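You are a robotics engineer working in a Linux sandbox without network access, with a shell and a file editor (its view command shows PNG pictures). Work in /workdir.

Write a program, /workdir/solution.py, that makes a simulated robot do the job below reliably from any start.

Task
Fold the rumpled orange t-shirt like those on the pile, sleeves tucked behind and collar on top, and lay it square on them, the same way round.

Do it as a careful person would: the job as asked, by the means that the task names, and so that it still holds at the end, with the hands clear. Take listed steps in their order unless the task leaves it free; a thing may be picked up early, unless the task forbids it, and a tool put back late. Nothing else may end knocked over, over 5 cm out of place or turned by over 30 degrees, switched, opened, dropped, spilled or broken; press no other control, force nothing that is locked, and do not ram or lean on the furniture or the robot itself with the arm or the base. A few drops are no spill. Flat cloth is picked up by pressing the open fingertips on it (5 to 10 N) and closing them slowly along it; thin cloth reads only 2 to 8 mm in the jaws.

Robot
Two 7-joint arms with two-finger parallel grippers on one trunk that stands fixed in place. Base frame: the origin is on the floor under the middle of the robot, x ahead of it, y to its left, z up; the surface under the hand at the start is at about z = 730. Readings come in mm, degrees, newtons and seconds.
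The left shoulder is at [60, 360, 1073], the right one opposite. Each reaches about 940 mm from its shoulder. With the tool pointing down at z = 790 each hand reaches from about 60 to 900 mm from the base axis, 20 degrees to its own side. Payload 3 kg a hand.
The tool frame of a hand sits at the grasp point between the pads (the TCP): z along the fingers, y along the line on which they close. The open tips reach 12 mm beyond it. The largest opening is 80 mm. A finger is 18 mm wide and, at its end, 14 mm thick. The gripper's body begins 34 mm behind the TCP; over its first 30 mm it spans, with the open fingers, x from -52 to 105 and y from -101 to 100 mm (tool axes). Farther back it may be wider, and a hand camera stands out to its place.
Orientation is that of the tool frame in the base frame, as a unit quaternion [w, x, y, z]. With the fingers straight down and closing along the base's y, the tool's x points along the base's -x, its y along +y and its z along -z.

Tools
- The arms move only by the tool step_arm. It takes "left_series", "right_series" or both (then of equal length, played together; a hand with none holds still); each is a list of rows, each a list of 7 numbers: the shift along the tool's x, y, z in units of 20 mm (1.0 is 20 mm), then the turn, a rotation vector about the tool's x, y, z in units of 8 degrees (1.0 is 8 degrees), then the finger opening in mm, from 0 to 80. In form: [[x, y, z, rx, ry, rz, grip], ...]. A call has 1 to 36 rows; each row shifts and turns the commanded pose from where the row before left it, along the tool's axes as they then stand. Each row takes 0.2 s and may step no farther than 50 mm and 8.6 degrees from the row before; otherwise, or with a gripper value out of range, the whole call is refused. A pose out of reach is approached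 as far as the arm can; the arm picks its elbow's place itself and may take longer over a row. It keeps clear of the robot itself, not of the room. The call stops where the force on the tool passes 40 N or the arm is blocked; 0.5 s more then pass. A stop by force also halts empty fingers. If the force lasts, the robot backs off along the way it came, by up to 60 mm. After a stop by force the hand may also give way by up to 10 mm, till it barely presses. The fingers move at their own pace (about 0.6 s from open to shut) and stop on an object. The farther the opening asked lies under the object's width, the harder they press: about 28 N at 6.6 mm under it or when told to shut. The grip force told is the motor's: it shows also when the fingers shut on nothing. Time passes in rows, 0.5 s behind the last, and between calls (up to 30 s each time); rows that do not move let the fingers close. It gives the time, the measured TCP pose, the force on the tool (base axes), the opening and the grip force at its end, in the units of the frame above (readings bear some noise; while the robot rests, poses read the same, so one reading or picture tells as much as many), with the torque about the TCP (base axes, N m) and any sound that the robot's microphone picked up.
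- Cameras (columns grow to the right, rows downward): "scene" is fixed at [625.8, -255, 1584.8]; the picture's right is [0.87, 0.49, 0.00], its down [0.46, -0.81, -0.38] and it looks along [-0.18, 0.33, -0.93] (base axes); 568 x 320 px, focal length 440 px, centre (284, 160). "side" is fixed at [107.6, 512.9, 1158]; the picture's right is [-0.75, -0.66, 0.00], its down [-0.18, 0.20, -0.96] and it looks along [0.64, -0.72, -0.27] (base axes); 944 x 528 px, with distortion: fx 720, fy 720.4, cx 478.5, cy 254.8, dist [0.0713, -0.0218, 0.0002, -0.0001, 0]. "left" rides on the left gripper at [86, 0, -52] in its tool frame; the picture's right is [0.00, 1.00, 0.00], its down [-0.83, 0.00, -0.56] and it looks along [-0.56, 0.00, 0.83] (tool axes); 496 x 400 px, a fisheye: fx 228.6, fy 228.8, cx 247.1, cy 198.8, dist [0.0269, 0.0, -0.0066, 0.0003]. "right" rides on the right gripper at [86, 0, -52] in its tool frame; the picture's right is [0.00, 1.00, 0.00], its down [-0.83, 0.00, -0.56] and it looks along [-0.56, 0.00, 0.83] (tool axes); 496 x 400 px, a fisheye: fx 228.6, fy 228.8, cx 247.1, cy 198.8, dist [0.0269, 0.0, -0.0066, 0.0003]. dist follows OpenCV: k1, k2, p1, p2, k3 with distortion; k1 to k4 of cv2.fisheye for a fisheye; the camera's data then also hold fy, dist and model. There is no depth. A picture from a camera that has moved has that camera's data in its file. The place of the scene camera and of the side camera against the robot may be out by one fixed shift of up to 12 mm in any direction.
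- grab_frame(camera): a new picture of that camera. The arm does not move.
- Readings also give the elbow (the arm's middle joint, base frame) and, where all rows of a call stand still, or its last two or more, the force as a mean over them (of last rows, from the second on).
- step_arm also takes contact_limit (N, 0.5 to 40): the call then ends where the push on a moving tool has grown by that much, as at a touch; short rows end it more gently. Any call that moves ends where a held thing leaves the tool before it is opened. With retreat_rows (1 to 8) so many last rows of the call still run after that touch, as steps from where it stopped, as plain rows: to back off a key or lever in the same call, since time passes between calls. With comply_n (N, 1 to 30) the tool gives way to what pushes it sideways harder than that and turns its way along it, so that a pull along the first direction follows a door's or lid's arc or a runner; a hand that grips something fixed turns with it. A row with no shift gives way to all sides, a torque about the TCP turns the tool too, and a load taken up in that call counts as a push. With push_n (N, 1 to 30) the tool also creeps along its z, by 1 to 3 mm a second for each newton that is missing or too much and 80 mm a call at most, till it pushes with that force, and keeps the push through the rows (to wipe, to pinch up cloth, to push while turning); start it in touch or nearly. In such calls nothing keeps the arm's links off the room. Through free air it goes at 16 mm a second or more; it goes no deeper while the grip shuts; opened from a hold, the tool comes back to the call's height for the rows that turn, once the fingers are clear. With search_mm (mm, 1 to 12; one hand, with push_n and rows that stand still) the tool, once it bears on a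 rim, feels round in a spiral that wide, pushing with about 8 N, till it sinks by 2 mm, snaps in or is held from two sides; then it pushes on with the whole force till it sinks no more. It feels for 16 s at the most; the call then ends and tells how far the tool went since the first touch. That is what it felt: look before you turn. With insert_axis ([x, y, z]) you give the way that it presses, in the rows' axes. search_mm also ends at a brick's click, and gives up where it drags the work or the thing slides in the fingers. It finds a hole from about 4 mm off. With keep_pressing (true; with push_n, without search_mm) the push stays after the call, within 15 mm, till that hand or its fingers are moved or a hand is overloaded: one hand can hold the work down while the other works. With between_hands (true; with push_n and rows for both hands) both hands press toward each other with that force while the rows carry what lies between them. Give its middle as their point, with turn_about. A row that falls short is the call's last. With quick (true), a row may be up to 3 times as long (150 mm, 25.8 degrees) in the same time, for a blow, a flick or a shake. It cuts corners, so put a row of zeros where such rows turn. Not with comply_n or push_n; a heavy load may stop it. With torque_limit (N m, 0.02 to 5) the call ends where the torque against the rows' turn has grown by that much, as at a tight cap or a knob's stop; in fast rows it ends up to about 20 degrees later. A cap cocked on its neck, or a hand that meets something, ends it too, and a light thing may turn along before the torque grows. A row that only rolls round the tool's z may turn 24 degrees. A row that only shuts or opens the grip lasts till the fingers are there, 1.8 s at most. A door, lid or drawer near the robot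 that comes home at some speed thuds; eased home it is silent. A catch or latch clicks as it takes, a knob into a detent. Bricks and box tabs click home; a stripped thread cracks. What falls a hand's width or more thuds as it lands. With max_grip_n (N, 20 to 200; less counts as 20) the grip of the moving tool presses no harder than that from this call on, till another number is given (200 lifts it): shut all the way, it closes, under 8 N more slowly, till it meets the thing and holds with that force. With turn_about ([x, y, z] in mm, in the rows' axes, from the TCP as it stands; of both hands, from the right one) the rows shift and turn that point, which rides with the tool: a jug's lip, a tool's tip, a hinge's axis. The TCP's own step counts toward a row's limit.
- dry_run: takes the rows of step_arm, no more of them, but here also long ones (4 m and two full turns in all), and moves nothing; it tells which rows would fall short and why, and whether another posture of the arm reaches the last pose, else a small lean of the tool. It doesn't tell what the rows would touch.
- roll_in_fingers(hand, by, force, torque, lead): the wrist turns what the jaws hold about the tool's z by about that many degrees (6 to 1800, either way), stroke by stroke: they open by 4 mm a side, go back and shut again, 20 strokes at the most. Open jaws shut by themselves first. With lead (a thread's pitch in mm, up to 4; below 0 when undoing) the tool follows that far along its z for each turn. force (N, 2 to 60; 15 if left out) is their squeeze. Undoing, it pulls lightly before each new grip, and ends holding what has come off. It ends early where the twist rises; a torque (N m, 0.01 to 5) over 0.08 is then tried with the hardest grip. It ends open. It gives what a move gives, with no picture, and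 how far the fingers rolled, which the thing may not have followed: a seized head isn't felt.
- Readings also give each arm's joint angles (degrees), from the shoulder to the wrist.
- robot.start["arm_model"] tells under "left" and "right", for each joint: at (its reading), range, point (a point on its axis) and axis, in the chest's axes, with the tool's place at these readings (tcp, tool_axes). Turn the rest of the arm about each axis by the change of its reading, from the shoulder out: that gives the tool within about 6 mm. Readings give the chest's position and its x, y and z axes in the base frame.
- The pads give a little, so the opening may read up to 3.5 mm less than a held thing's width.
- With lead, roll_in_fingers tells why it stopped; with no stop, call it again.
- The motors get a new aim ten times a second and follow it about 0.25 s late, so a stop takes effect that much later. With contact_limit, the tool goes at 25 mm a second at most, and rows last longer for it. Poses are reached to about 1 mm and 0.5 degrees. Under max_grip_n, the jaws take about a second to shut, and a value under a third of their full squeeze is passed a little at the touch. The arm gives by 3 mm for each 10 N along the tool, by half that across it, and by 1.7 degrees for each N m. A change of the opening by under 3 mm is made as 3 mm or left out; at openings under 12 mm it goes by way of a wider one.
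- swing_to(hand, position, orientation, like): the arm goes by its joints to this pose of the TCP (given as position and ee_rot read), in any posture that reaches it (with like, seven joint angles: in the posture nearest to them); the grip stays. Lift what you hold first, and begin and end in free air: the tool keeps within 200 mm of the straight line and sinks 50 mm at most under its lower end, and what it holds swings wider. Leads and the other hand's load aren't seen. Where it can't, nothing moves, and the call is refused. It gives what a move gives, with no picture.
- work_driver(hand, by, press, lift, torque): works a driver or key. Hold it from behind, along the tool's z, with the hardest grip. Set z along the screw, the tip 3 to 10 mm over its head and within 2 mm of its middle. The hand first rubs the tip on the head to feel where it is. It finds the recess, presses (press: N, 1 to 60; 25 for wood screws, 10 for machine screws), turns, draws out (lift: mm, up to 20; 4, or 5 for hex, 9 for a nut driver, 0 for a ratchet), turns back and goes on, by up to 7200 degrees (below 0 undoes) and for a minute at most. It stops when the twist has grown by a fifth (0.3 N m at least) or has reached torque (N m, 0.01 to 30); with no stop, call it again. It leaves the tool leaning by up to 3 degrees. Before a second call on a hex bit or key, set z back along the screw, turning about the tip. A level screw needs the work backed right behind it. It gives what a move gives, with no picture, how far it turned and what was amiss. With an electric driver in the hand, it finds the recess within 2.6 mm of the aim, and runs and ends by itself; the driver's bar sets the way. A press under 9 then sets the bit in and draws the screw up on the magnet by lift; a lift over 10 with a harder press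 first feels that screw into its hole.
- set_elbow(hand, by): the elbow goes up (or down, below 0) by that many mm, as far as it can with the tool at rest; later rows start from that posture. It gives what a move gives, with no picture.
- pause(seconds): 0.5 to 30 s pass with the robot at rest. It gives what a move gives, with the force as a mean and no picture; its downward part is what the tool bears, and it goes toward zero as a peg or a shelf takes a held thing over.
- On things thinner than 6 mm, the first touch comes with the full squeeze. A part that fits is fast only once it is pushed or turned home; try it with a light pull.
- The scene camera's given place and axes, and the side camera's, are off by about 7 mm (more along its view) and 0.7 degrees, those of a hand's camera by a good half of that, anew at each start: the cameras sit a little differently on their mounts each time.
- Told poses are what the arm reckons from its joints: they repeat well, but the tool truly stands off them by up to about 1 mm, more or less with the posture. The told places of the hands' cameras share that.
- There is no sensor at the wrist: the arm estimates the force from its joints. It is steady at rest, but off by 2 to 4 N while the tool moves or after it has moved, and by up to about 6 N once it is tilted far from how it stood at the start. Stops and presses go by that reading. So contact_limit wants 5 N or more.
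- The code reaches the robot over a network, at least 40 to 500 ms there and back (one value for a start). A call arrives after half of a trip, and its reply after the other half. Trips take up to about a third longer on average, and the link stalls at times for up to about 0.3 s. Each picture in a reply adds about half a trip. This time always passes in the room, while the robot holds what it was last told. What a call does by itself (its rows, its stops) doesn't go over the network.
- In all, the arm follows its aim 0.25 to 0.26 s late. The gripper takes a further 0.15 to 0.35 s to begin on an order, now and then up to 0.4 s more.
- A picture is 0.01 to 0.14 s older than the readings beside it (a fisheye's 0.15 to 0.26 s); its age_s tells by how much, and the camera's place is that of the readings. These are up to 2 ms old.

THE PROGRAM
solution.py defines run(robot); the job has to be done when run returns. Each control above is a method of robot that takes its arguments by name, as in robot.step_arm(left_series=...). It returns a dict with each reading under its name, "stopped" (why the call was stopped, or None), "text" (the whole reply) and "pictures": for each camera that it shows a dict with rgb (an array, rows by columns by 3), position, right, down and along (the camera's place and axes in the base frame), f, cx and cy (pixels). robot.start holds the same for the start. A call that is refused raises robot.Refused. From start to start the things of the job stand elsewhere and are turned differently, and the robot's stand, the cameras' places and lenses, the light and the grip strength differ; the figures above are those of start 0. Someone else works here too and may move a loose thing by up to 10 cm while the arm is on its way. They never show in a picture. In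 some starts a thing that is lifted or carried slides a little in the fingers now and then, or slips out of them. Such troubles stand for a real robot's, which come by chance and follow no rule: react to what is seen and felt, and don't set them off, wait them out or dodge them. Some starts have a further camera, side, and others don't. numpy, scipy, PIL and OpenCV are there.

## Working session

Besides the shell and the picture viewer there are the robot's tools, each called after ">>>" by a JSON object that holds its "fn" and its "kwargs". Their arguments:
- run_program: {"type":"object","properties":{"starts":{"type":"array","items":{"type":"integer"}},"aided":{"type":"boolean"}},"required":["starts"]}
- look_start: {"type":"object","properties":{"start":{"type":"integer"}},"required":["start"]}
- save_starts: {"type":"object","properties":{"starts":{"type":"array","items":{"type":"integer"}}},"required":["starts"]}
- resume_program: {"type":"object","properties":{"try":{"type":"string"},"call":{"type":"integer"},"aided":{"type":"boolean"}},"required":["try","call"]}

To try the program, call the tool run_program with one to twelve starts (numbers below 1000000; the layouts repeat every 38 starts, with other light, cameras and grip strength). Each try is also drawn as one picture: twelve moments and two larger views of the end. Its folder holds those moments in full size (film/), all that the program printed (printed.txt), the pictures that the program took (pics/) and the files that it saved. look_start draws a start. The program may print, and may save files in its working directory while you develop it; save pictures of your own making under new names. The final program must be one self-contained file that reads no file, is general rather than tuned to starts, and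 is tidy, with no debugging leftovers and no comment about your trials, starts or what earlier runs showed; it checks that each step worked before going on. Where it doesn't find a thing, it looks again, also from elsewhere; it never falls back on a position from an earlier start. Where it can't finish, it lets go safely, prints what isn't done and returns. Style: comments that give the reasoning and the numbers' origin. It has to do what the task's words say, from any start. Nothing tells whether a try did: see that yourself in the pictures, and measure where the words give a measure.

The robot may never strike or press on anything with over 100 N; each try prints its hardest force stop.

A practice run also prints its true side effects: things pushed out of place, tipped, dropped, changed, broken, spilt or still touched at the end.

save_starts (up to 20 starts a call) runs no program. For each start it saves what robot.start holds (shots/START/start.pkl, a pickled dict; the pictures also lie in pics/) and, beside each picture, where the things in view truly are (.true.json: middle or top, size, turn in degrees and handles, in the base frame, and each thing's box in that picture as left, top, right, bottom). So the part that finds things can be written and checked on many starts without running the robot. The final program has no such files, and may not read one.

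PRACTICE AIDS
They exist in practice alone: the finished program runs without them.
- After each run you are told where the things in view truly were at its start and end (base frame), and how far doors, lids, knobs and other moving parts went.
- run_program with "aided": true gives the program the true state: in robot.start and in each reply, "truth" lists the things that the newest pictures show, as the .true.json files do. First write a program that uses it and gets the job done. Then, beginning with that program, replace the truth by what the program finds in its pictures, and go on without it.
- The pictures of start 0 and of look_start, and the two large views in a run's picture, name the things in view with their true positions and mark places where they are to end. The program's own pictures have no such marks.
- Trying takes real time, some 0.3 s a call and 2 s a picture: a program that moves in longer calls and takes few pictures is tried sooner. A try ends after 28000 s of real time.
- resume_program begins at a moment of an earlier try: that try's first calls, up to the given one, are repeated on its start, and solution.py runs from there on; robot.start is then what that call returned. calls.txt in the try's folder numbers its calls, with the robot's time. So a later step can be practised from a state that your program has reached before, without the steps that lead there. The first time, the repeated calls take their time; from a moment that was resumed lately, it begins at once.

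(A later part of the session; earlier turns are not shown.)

View /workdir/view/a1.jpg

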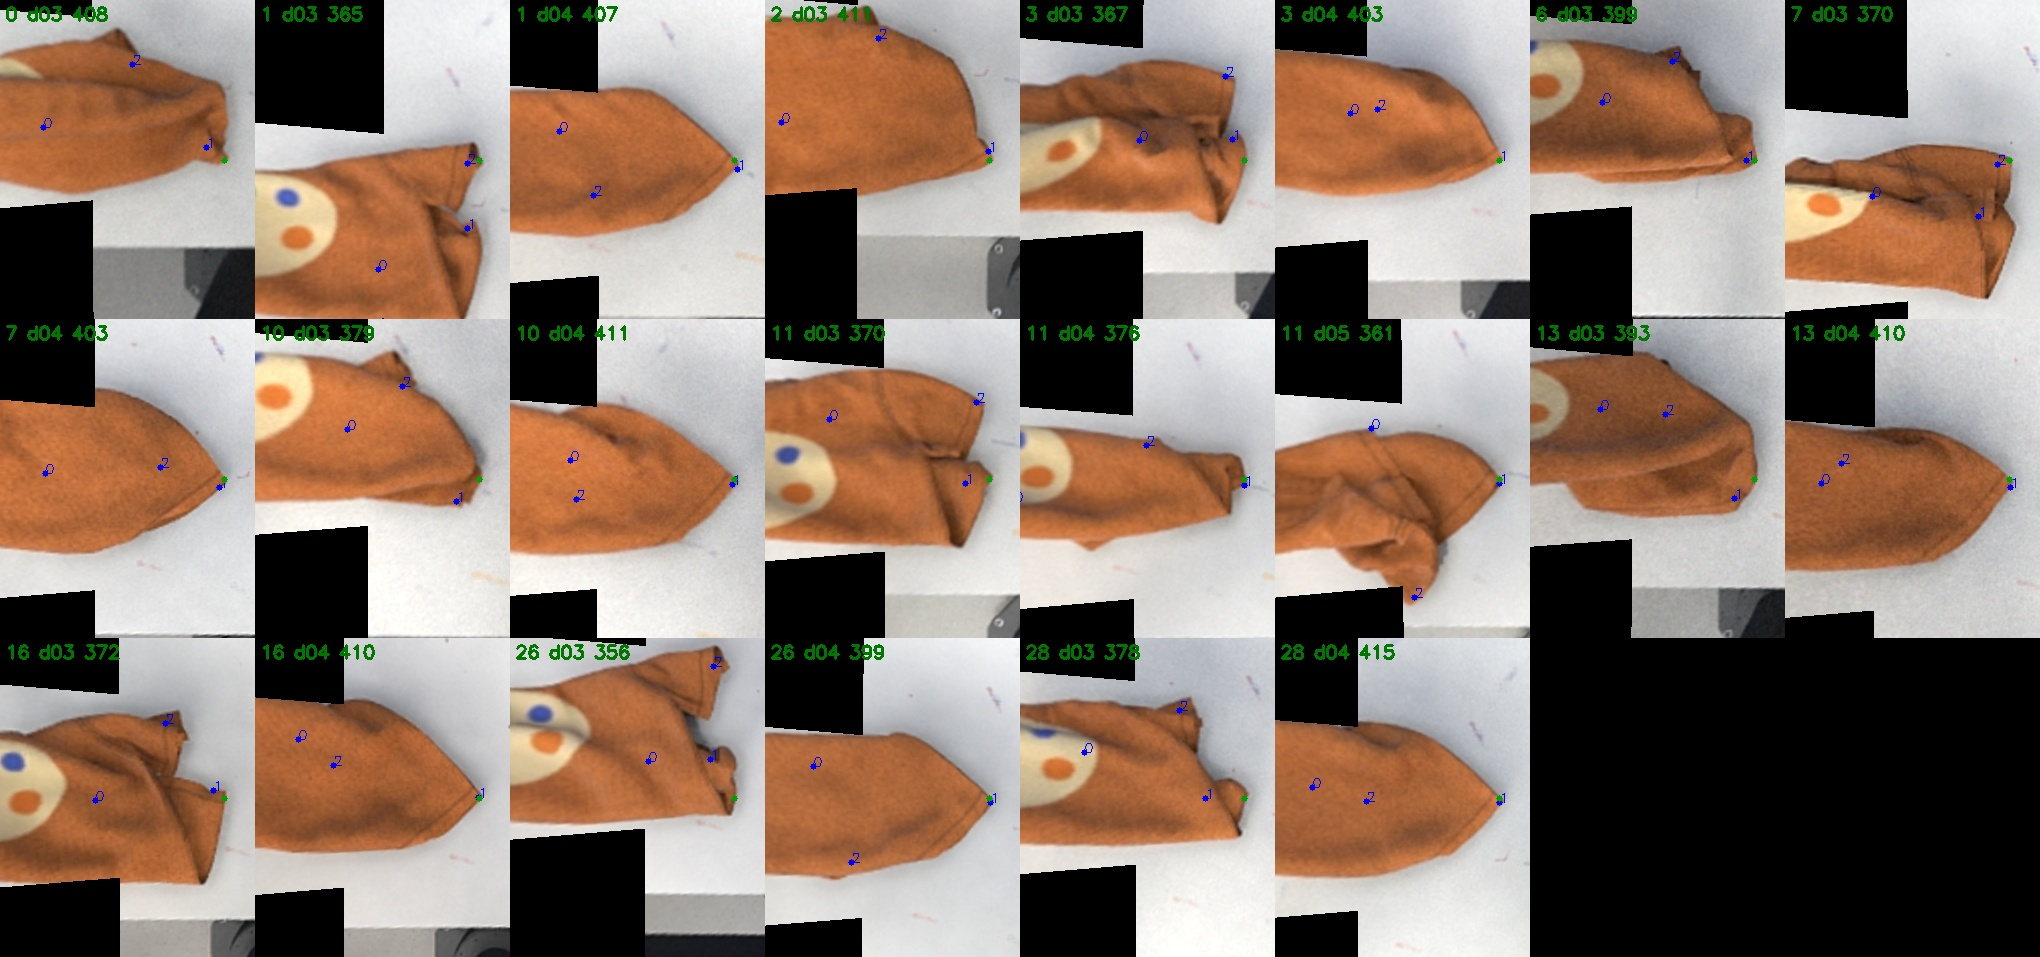

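View /workdir/view/a.jpg

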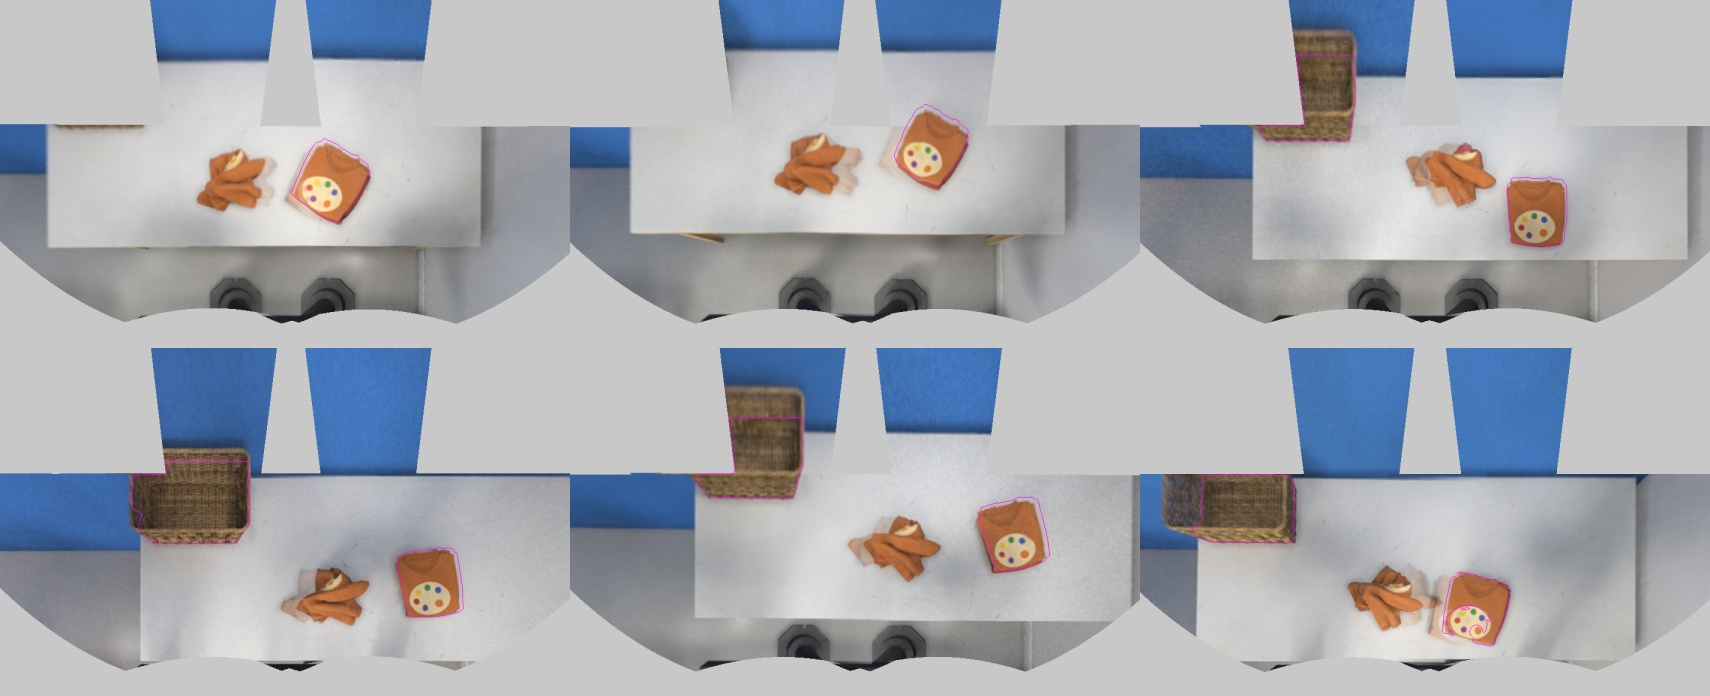

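```bash
cd /workdir && ls && ls src dev runs | head -80 && cat src/a_motion.py
```

```text
__pycache__
dev
pics
runs
shots
solution.py
src
start0
view
dev:
build.sh
fake.py
fake_script.py
layouts.py
lib0.py
mont.py
sheet.py
show.py
summ.py
t1.py
t2.py
v1.py
v2.py
v3.py
v4.py
zoom.py

runs:
002_start1
004_start0
005_start0
005_start22
005_start9
006_start9
007_start0
007_start1
007_start10
007_start11
007_start13
007_start16
007_start2
007_start26
007_start28
007_start3
007_start6
007_start7
008_start0
008_start1
008_start10
008_start11
008_start13
008_start16
008_start2
008_start26
008_start28
008_start3
008_start6
008_start7

src:
a_motion.py
b2_shape.py
b_vision.py
c_job.py
z_dev.py
import cv2
import numpy as np
from scipy.spatial import cKDTree
from scipy.spatial.transform import Rotation

HANDS = ("left", "right")
OUT = {"left": 1.0, "right": -1.0}      # sign of y on a hand's own side
SHOULDER = {h: np.array([60.0, 360.0 * OUT[h], 1073.0]) for h in HANDS}
DOWN = np.diag([-1.0, 1.0, -1.0])       # fingers down, closing along y
TIP = 12.0                              # the fingertips reach this far past the TCP


class Trouble(Exception):
    """A step did not come out as planned; the table has to be looked at anew."""


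def other(hand):
    return "right" if hand == "left" else "left"


def unit(v):
    v = np.asarray(v, float)
    return v / max(np.linalg.norm(v), 1e-9)


def heading(v):
    return float(np.degrees(np.arctan2(v[1], v[0])))


def way(degrees):
    return np.array([np.cos(np.radians(degrees)), np.sin(np.radians(degrees))])


def wrap(degrees, middle=0.0, period=360.0):
    return (degrees - middle + period / 2) % period - period / 2 + middle


# ---------------------------------------------------------------- moving

def spare_reach(hand, position, finger_axis):
    """How much farther (mm) the wrist could go. From the arm model: the wrist centre lies
    207 mm behind the TCP and 88 mm off the tool's axis, and at most 719 mm from the shoulder."""
    to_shoulder = SHOULDER[hand] - (position - 207.0 * finger_axis)
    along = np.sum(to_shoulder * finger_axis, -1)
    across = np.sqrt(np.maximum(np.sum(to_shoulder ** 2, -1) - along ** 2, 0.0))
    return 719.0 - np.hypot(along, across - 88.0)


def attitude(yaw, pitch, roll):
    """Tool axes. At yaw 0 the hand's camera is on the robot's side and looks ahead;
    a positive pitch swings the fingers ahead, a positive roll to the hand's left."""
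    angles = np.stack([yaw, -np.asarray(pitch), roll], -1)
    return Rotation.from_euler("ZYX", angles, degrees=True).as_matrix() @ DOWN


def leaned(hand, poses):
    """Tool axes for rows of poses, leaning away from the shoulder as far as reach demands."""
    axes = attitude(poses[:, 3], poses[:, 4], poses[:, 5])
    out = poses[:, :3] - SHOULDER[hand]
    hinge = np.stack([out[:, 1], -out[:, 0], 0 * out[:, 0]], -1)
    hinge /= np.linalg.norm(hinge, axis=1, keepdims=True)
    leans = np.radians(np.arange(0.0, 80.0, 0.5))[:, None, None]
    z = axes[:, :, 2]
    tried = (z * np.cos(leans) + np.cross(hinge, z) * np.sin(leans)
             + hinge * np.sum(hinge * z, -1, keepdims=True) * (1 - np.cos(leans)))
    spare = spare_reach(hand, poses[:, :3], tried)
    best = np.argmax(np.minimum(spare, 8.0), 0)
    return Rotation.from_rotvec(hinge * leans[best, 0]).as_matrix() @ axes


class Arms:
    """Both arms, steered by poses [x, y, z, yaw, pitch, roll, opening] in the base frame."""

    def __init__(self, robot):
        self.robot = robot
        self.now = robot.start
        self.aim = {}
        for h in HANDS:
            yaw, pitch, roll = Rotation.from_matrix(self.axes(h) @ DOWN).as_euler("ZYX", degrees=True)
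            opening = 0.0 if self.now[h + "_grasp_force"] > 10 else min(self.opening(h), 80.0)
            self.aim[h] = np.array([*self.at(h), wrap(yaw, -60 * OUT[h]), -pitch, roll, opening])

    def at(self, hand):
        return np.array(self.now[hand + "_position"], float)

    def axes(self, hand):
        w, x, y, z = self.now[hand + "_ee_rot"]
        return Rotation.from_quat([x, y, z, w]).as_matrix()

    def opening(self, hand):
        return float(self.now[hand + "_grip_width"])

    def _keyframes(self, hand, steps, count):
        """Each step is a dict that changes some of xy, x, y, z, yaw, pitch, roll and grip."""
        slots = {"xy": slice(0, 2), "x": 0, "y": 1, "z": 2, "yaw": 3, "pitch": 4, "roll": 5, "grip": 6}
        frames = [self.aim[hand].copy()]
        for step in list(steps) + [{}] * (count - len(steps)):
            frames.append(frames[-1].copy())
            for name, value in step.items():
                frames[-1][slots[name]] = value
        return np.array(frames)

    def move(self, steps, pace=45.0, ease=0, wait=0, pressing=False, **options):
        """Take the hands through their lists of steps, in time with each other. pace is in mm a
        row; ease spreads the start and the stop over that many rows, so that hanging cloth
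        swings less; wait adds rows at rest."""
        count = max(len(s) for s in steps.values())
        grid = np.linspace(0, count, 60 * count + 1)
        dense, axes, cost = {}, {}, np.zeros(len(grid) - 1)
        for h in steps:
            frames = self._keyframes(h, steps[h], count)
            dense[h] = np.stack([np.interp(grid, np.arange(count + 1), c) for c in frames.T], 1)
            dense[h][:, 6] = frames[np.ceil(grid).astype(int), 6]
            axes[h] = Rotation.from_matrix(leaned(h, dense[h]))
            shift = np.linalg.norm(np.diff(dense[h][:, :3], axis=0), axis=1)
            turn = np.degrees((axes[h][:-1].inv() * axes[h][1:]).magnitude())
            cost = np.maximum(cost, np.maximum(shift / pace, turn / 7.5))   # a row turns 8.6 at most
        done = np.concatenate([[0.0], np.cumsum(cost + 1e-6)])
        rows = max(int(np.ceil(done[-1] + ease - 0.01)), 1)
        k = np.arange(rows) + 0.5
        speed = np.minimum(1.0, np.minimum(k, rows - k) / ease) if ease else np.ones(rows)
        place = np.interp(np.cumsum(speed) / speed.sum() * done[-1], done, np.arange(len(grid)))
        place = np.concatenate([place, place[-1:].repeat(wait)])
        low = np.minimum(place.astype(int), len(grid) - 2)
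        part = (place - low)[:, None]
        paths = {}
        for h in steps:
            poses = dense[h][low] * (1 - part) + dense[h][low + 1] * part
            poses[:, 6] = dense[h][low + 1, 6]
            turn = (axes[h][low].inv() * axes[h][low + 1]).as_rotvec()
            paths[h] = poses, (axes[h][low] * Rotation.from_rotvec(turn * part)).as_matrix()
        for first in range(0, len(place), 36):
            self._play({h: (p[first:first + 36], r[first:first + 36]) for h, (p, r) in paths.items()}, options)
        if pressing:
            for h in steps:
                self.aim[h][2] = self.at(h)[2]

    def _play(self, paths, options):
        series = {}
        for h, (poses, axes) in paths.items():
            position, frame, rows = self.at(h), self.axes(h), []
            for pose, wanted in zip(poses, axes):
                shift = frame.T @ (pose[:3] - position)
                turn = np.degrees(Rotation.from_matrix(frame.T @ wanted).as_rotvec())
                shift *= min(1.0, 49.5 / max(np.linalg.norm(shift), 1e-9))
                turn *= min(1.0, 8.5 / max(np.linalg.norm(turn), 1e-9))
                rows.append([*(shift / 20).tolist(), *(turn / 8).tolist(), float(pose[6])])
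                position = position + frame @ shift
                frame = frame @ Rotation.from_rotvec(turn, degrees=True).as_matrix()
            series[h + "_series"] = rows
        self.now = self.robot.step_arm(**series, **options)
        short = False
        for h, (poses, _) in paths.items():
            self.aim[h] = poses[-1].copy()
            if np.linalg.norm(self.at(h) - poses[-1, :3]) > 12 or self.now["stopped"]:
                short = True
                self._take_measured(h)
        if short and "contact_limit" not in options:
            raise Trouble("a move fell short: %s" % (self.now["stopped"] or "out of reach"))

    def _take_measured(self, hand):
        yaw, pitch, roll = Rotation.from_matrix(self.axes(hand) @ DOWN).as_euler("ZYX", degrees=True)
        self.aim[hand][:6] = [*self.at(hand), wrap(yaw, -60 * OUT[hand]), -pitch, roll]

    def picture(self, hand):
        return self.robot.grab_frame(camera=hand)["pictures"][hand]
```

```bash
cd /workdir && cat src/b_vision.py src/b2_shape.py
```

```text
# ---------------------------------------------------------------- seeing

CELL = 2.0                              # mm a pixel in the plan view, about what the cameras resolve
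PLAN_X = np.arange(100.0, 1260.0, CELL)     # rows of the plan view
PLAN_Y = np.arange(-1000.0, 900.0, CELL)    # its columns


def project(camera, points):
    """Pixels of base-frame points in a hand's fisheye, and whether each is in free view."""
    ray = points - camera["position"]
    x, y, z = ray @ camera["right"], ray @ camera["down"], ray @ camera["along"]
    r = np.hypot(x, y) + 1e-9
    angle = np.arctan2(r, z)
    bent = angle * np.polyval([*camera["dist"][::-1], 1.0], angle ** 2)
    u = camera["cx"] + camera["f"] * bent * x / r
    v = camera["cy"] + camera["fy"] * bent * y / r
    height, width = camera["rgb"].shape[:2]
    inside = (angle < 1.02) & (u > 2) & (u < width - 3) & (v > 2) & (v < height - 3)
    # The fingertips begin 13 degrees below the camera's axis, the gripper's body at 36;
    # open fingers leave a window of 14 degrees to each side between them.
    below, aside = np.arctan2(y, z), np.arctan2(abs(x), z)
    free = (below < np.radians(13)) | ((below < np.radians(35)) & (aside < np.radians(14)))
    return u, v, inside & free


def balanced(rgb):
    """Colours as shares of the grey table's, which takes out exposure and colour cast."""
    pixels = rgb.reshape(-1, 3)[::7].astype(np.float32) + 1
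    grey = pixels[(np.ptp(pixels, axis=1) < 0.3 * pixels.max(1)) & (pixels.mean(1) > 60)]
    if len(grey) < 100:
        grey = pixels
    bright = grey.mean(1)
    table = np.median(grey[bright >= np.median(bright)], 0)
    return (rgb.astype(np.float32) + 3) / (table + 3)


class Plan:
    """The pictures of one moment, laid on a level plane at the given height."""

    def __init__(self, cameras, height):
        self.cameras = cameras
        grid = np.stack(np.broadcast_arrays(PLAN_X[:, None], PLAN_Y[None], height), -1).astype(np.float32)
        total, weight = 0.0, 0.0
        for camera in cameras:
            u, v, free = project(camera, grid)
            colour = cv2.remap(balanced(camera["rgb"]), u.astype(np.float32), v.astype(np.float32), cv2.INTER_LINEAR)
            # Steep views count most: raised cloth is displaced least in them.
            ray = grid - camera["position"]
            share = free * (ray[..., 2] ** 2 / np.sum(ray ** 2, -1)) ** 6
            total, weight = total + colour * share[..., None], weight + share
        self.seen = weight > 1e-7
        self.colour = np.where(self.seen[..., None], total / np.maximum(weight, 1e-7)[..., None], 1.0).astype(np.float32)
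        smooth = cv2.GaussianBlur(self.colour, (0, 0), 0.8)
        self.light = smooth.mean(2)
        self.red = np.log(smooth[..., 0] / smooth[..., 1])
        self.yellow = np.log(smooth[..., 1] / smooth[..., 2])
        # Against the table, red and yellow read 0.5 and 0.55 on the cloth, 0.22 and 0.35 on
        # wicker, and 0.07 and 0.3 on the print's cream ground.
        self.orange = (self.red > 0.31) & (self.yellow > 0.12)
        self.cream = opened((self.red < 0.14) & (self.red > -0.03) & (self.yellow > 0.17) & (self.light > 0.6), 3)

    def garments(self):
        """Filled masks of all orange things."""
        cloth = self.orange | (self.cream & grown(opened(self.orange, 5), 12))
        cloth = opened(cv2.morphologyEx(cloth.astype(np.uint8), cv2.MORPH_CLOSE, disc(2)), 2)
        found = []
        for contour in cv2.findContours(cloth.astype(np.uint8), cv2.RETR_EXTERNAL, cv2.CHAIN_APPROX_NONE)[0]:
            mask = cv2.drawContours(np.zeros(cloth.shape, np.uint8), [contour], -1, 1, -1) > 0
            if area(mask & self.orange) > 2500:
                found.append(mask)
        return found


def disc(radius):
    n = 2 * int(round(radius / CELL)) + 1
    return cv2.getStructuringElement(cv2.MORPH_ELLIPSE, (n, n))


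def opened(mask, radius):
    return cv2.morphologyEx(mask.astype(np.uint8), cv2.MORPH_OPEN, disc(radius)) > 0


def grown(mask, radius):
    return cv2.distanceTransform((~mask).astype(np.uint8), cv2.DIST_L2, 5) * CELL <= radius


def area(mask):
    return float(np.count_nonzero(mask)) * CELL ** 2


def points_of(mask):
    return np.stack([PLAN_X[rows], PLAN_Y[columns]], 1)


def outline(mask):
    contours = cv2.findContours(mask.astype(np.uint8), cv2.RETR_EXTERNAL, cv2.CHAIN_APPROX_NONE)[0]
    pixels = max(contours, key=len)[:, 0]
    return np.stack([PLAN_X[pixels[:, 1]], PLAN_Y[pixels[:, 0]]], 1)


def filled(polygon):
    pixels = (np.asarray(polygon)[:, ::-1] - [PLAN_Y[0], PLAN_X[0]]) / CELL
    mask = np.zeros((len(PLAN_X), len(PLAN_Y)), np.uint8)
    return cv2.fillPoly(mask, [np.round(pixels * 8).astype(np.int32)], 1, shift=3) > 0


def tip_direction(mask, tip, radius=45.0):
    """The way that a tip of the outline points."""
    points = points_of(mask)
    return unit(tip - points[np.linalg.norm(points - tip, axis=1) < radius].mean(0))


# ---------------------------------------------------------------- the shirt's cut

# Measured on the shirt lying flat, in mm: (down from the collar, out from the middle line).
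LENGTH, HALF_WIDTH = 455.0, 155.0
NECK, SHOULDER_SEAM, SLEEVE_TIP = (0.0, 56.0), (58.0, 150.0), (137.0, 263.0)
CUFF_END, ARMPIT = (222.0, 193.0), (203.0, 155.0)
HALF_CUT = np.array([(14.0, 0.0), (11.0, 35.0), NECK, (14.0, 68.0), SHOULDER_SEAM, (95.0, 213.0), SLEEVE_TIP,
                     CUFF_END, ARMPIT, (LENGTH, HALF_WIDTH), (LENGTH, 0.0)])
CUT = np.vstack([HALF_CUT, HALF_CUT[-2:0:-1] * [1, -1]])


def resampled(polygon, step=5.0):
    """Evenly spaced points of a closed outline, with their outward normals."""
    x, y = np.asarray(polygon, float).T
    if np.sum(x * np.roll(y, -1) - y * np.roll(x, -1)) < 0:
        x, y = x[::-1], y[::-1]
    x, y = np.append(x, x[0]), np.append(y, y[0])
    run = np.concatenate([[0], np.cumsum(np.hypot(np.diff(x), np.diff(y)))])
    at = np.arange(0, run[-1], step)
    points = np.stack([np.interp(at, run, x), np.interp(at, run, y)], 1)
    along = np.roll(points, -2, 0) - np.roll(points, 2, 0)
    along /= np.linalg.norm(along, axis=1, keepdims=True) + 1e-9
    return points, along[:, ::-1] * [1, -1]


def turned(degrees):
    c, s = way(degrees)
    return np.array([[c, -s], [s, c]])


class Lie:
    """Where the cut lies best in an outline, of which only a part has to match."""

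    def __init__(self, mask, cut=CUT, weights=None):
        self.mask = mask
        self.rim, self.normals = resampled(outline(mask))
        self.cut, self.cut_normals = resampled(cut)
        # Straight sides and hem match any fold line, so the shaped upper edge counts for more.
        self.weights = np.where(self.cut[:, 0] < CUFF_END[0] + 2, 1.0, 0.35)
        self.tree = cKDTree(self.rim)
        found = [self._refined(*guess) for guess in self._voted()]
        self.score, self.angle, self.origin, self.matched = max(found, key=lambda f: f[0])

    def _voted(self):
        """Each pair of points with like normals votes for the shift that joins them."""
        peaks = []
        for angle in range(0, 360, 4):
            rotation = turned(angle)
            i, j = np.nonzero(self.cut_normals @ rotation.T @ self.normals.T > np.cos(np.radians(12)))
            shifts = self.rim[j] - self.cut[i] @ rotation.T
            cells = np.floor((shifts - shifts.min(0)) / 6).astype(int)
            votes = np.zeros(cells.max(0) + 1, np.float32)
            np.add.at(votes, tuple(cells.T), self.weights[i])
            votes = cv2.GaussianBlur(votes, (0, 0), 1.0)
            best = np.unravel_index(np.argmax(votes), votes.shape)
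            peaks.append((votes[best], angle, shifts.min(0) + (np.array(best) + 0.5) * 6))
        return [p[1:] for p in sorted(peaks, key=lambda p: -p[0])[:14]]

    def _refined(self, angle, origin):
        for spread in (14, 12, 10, 8, 7, 6, 6, 6):
            arms, normals = self.cut @ turned(angle).T, self.cut_normals @ turned(angle).T
            distance, j = self.tree.query(arms + origin)
            matched = np.exp(-(distance / spread) ** 2 / 2) * (np.sum(normals * self.normals[j], 1) > 0.85)
            share = (matched * self.weights)[:, None]
            rows = np.column_stack([normals, (arms[:, 0] * normals[:, 1] - arms[:, 1] * normals[:, 0]) / 200])
            error = np.sum((self.rim[j] - arms - origin) * normals, 1)
            step = np.linalg.solve(rows.T @ (rows * share) + 0.5 * np.eye(3), (rows * share).T @ error)
            origin, angle = origin + step[:2], angle + np.degrees(step[2] / 200)
        # Folds only take cloth inward, so what lies outside the cut speaks against a match.
        spilled = area(self.mask & ~grown(filled(self.cut @ turned(angle).T + origin), 12))
        return 5.0 * np.sum(share) - spilled / 150, wrap(angle), origin, matched

    def place(self, down, out):
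        return self.origin + turned(self.angle) @ [down, out]

    def local(self, points):
        return (np.asarray(points) - self.origin) @ turned(self.angle)
```

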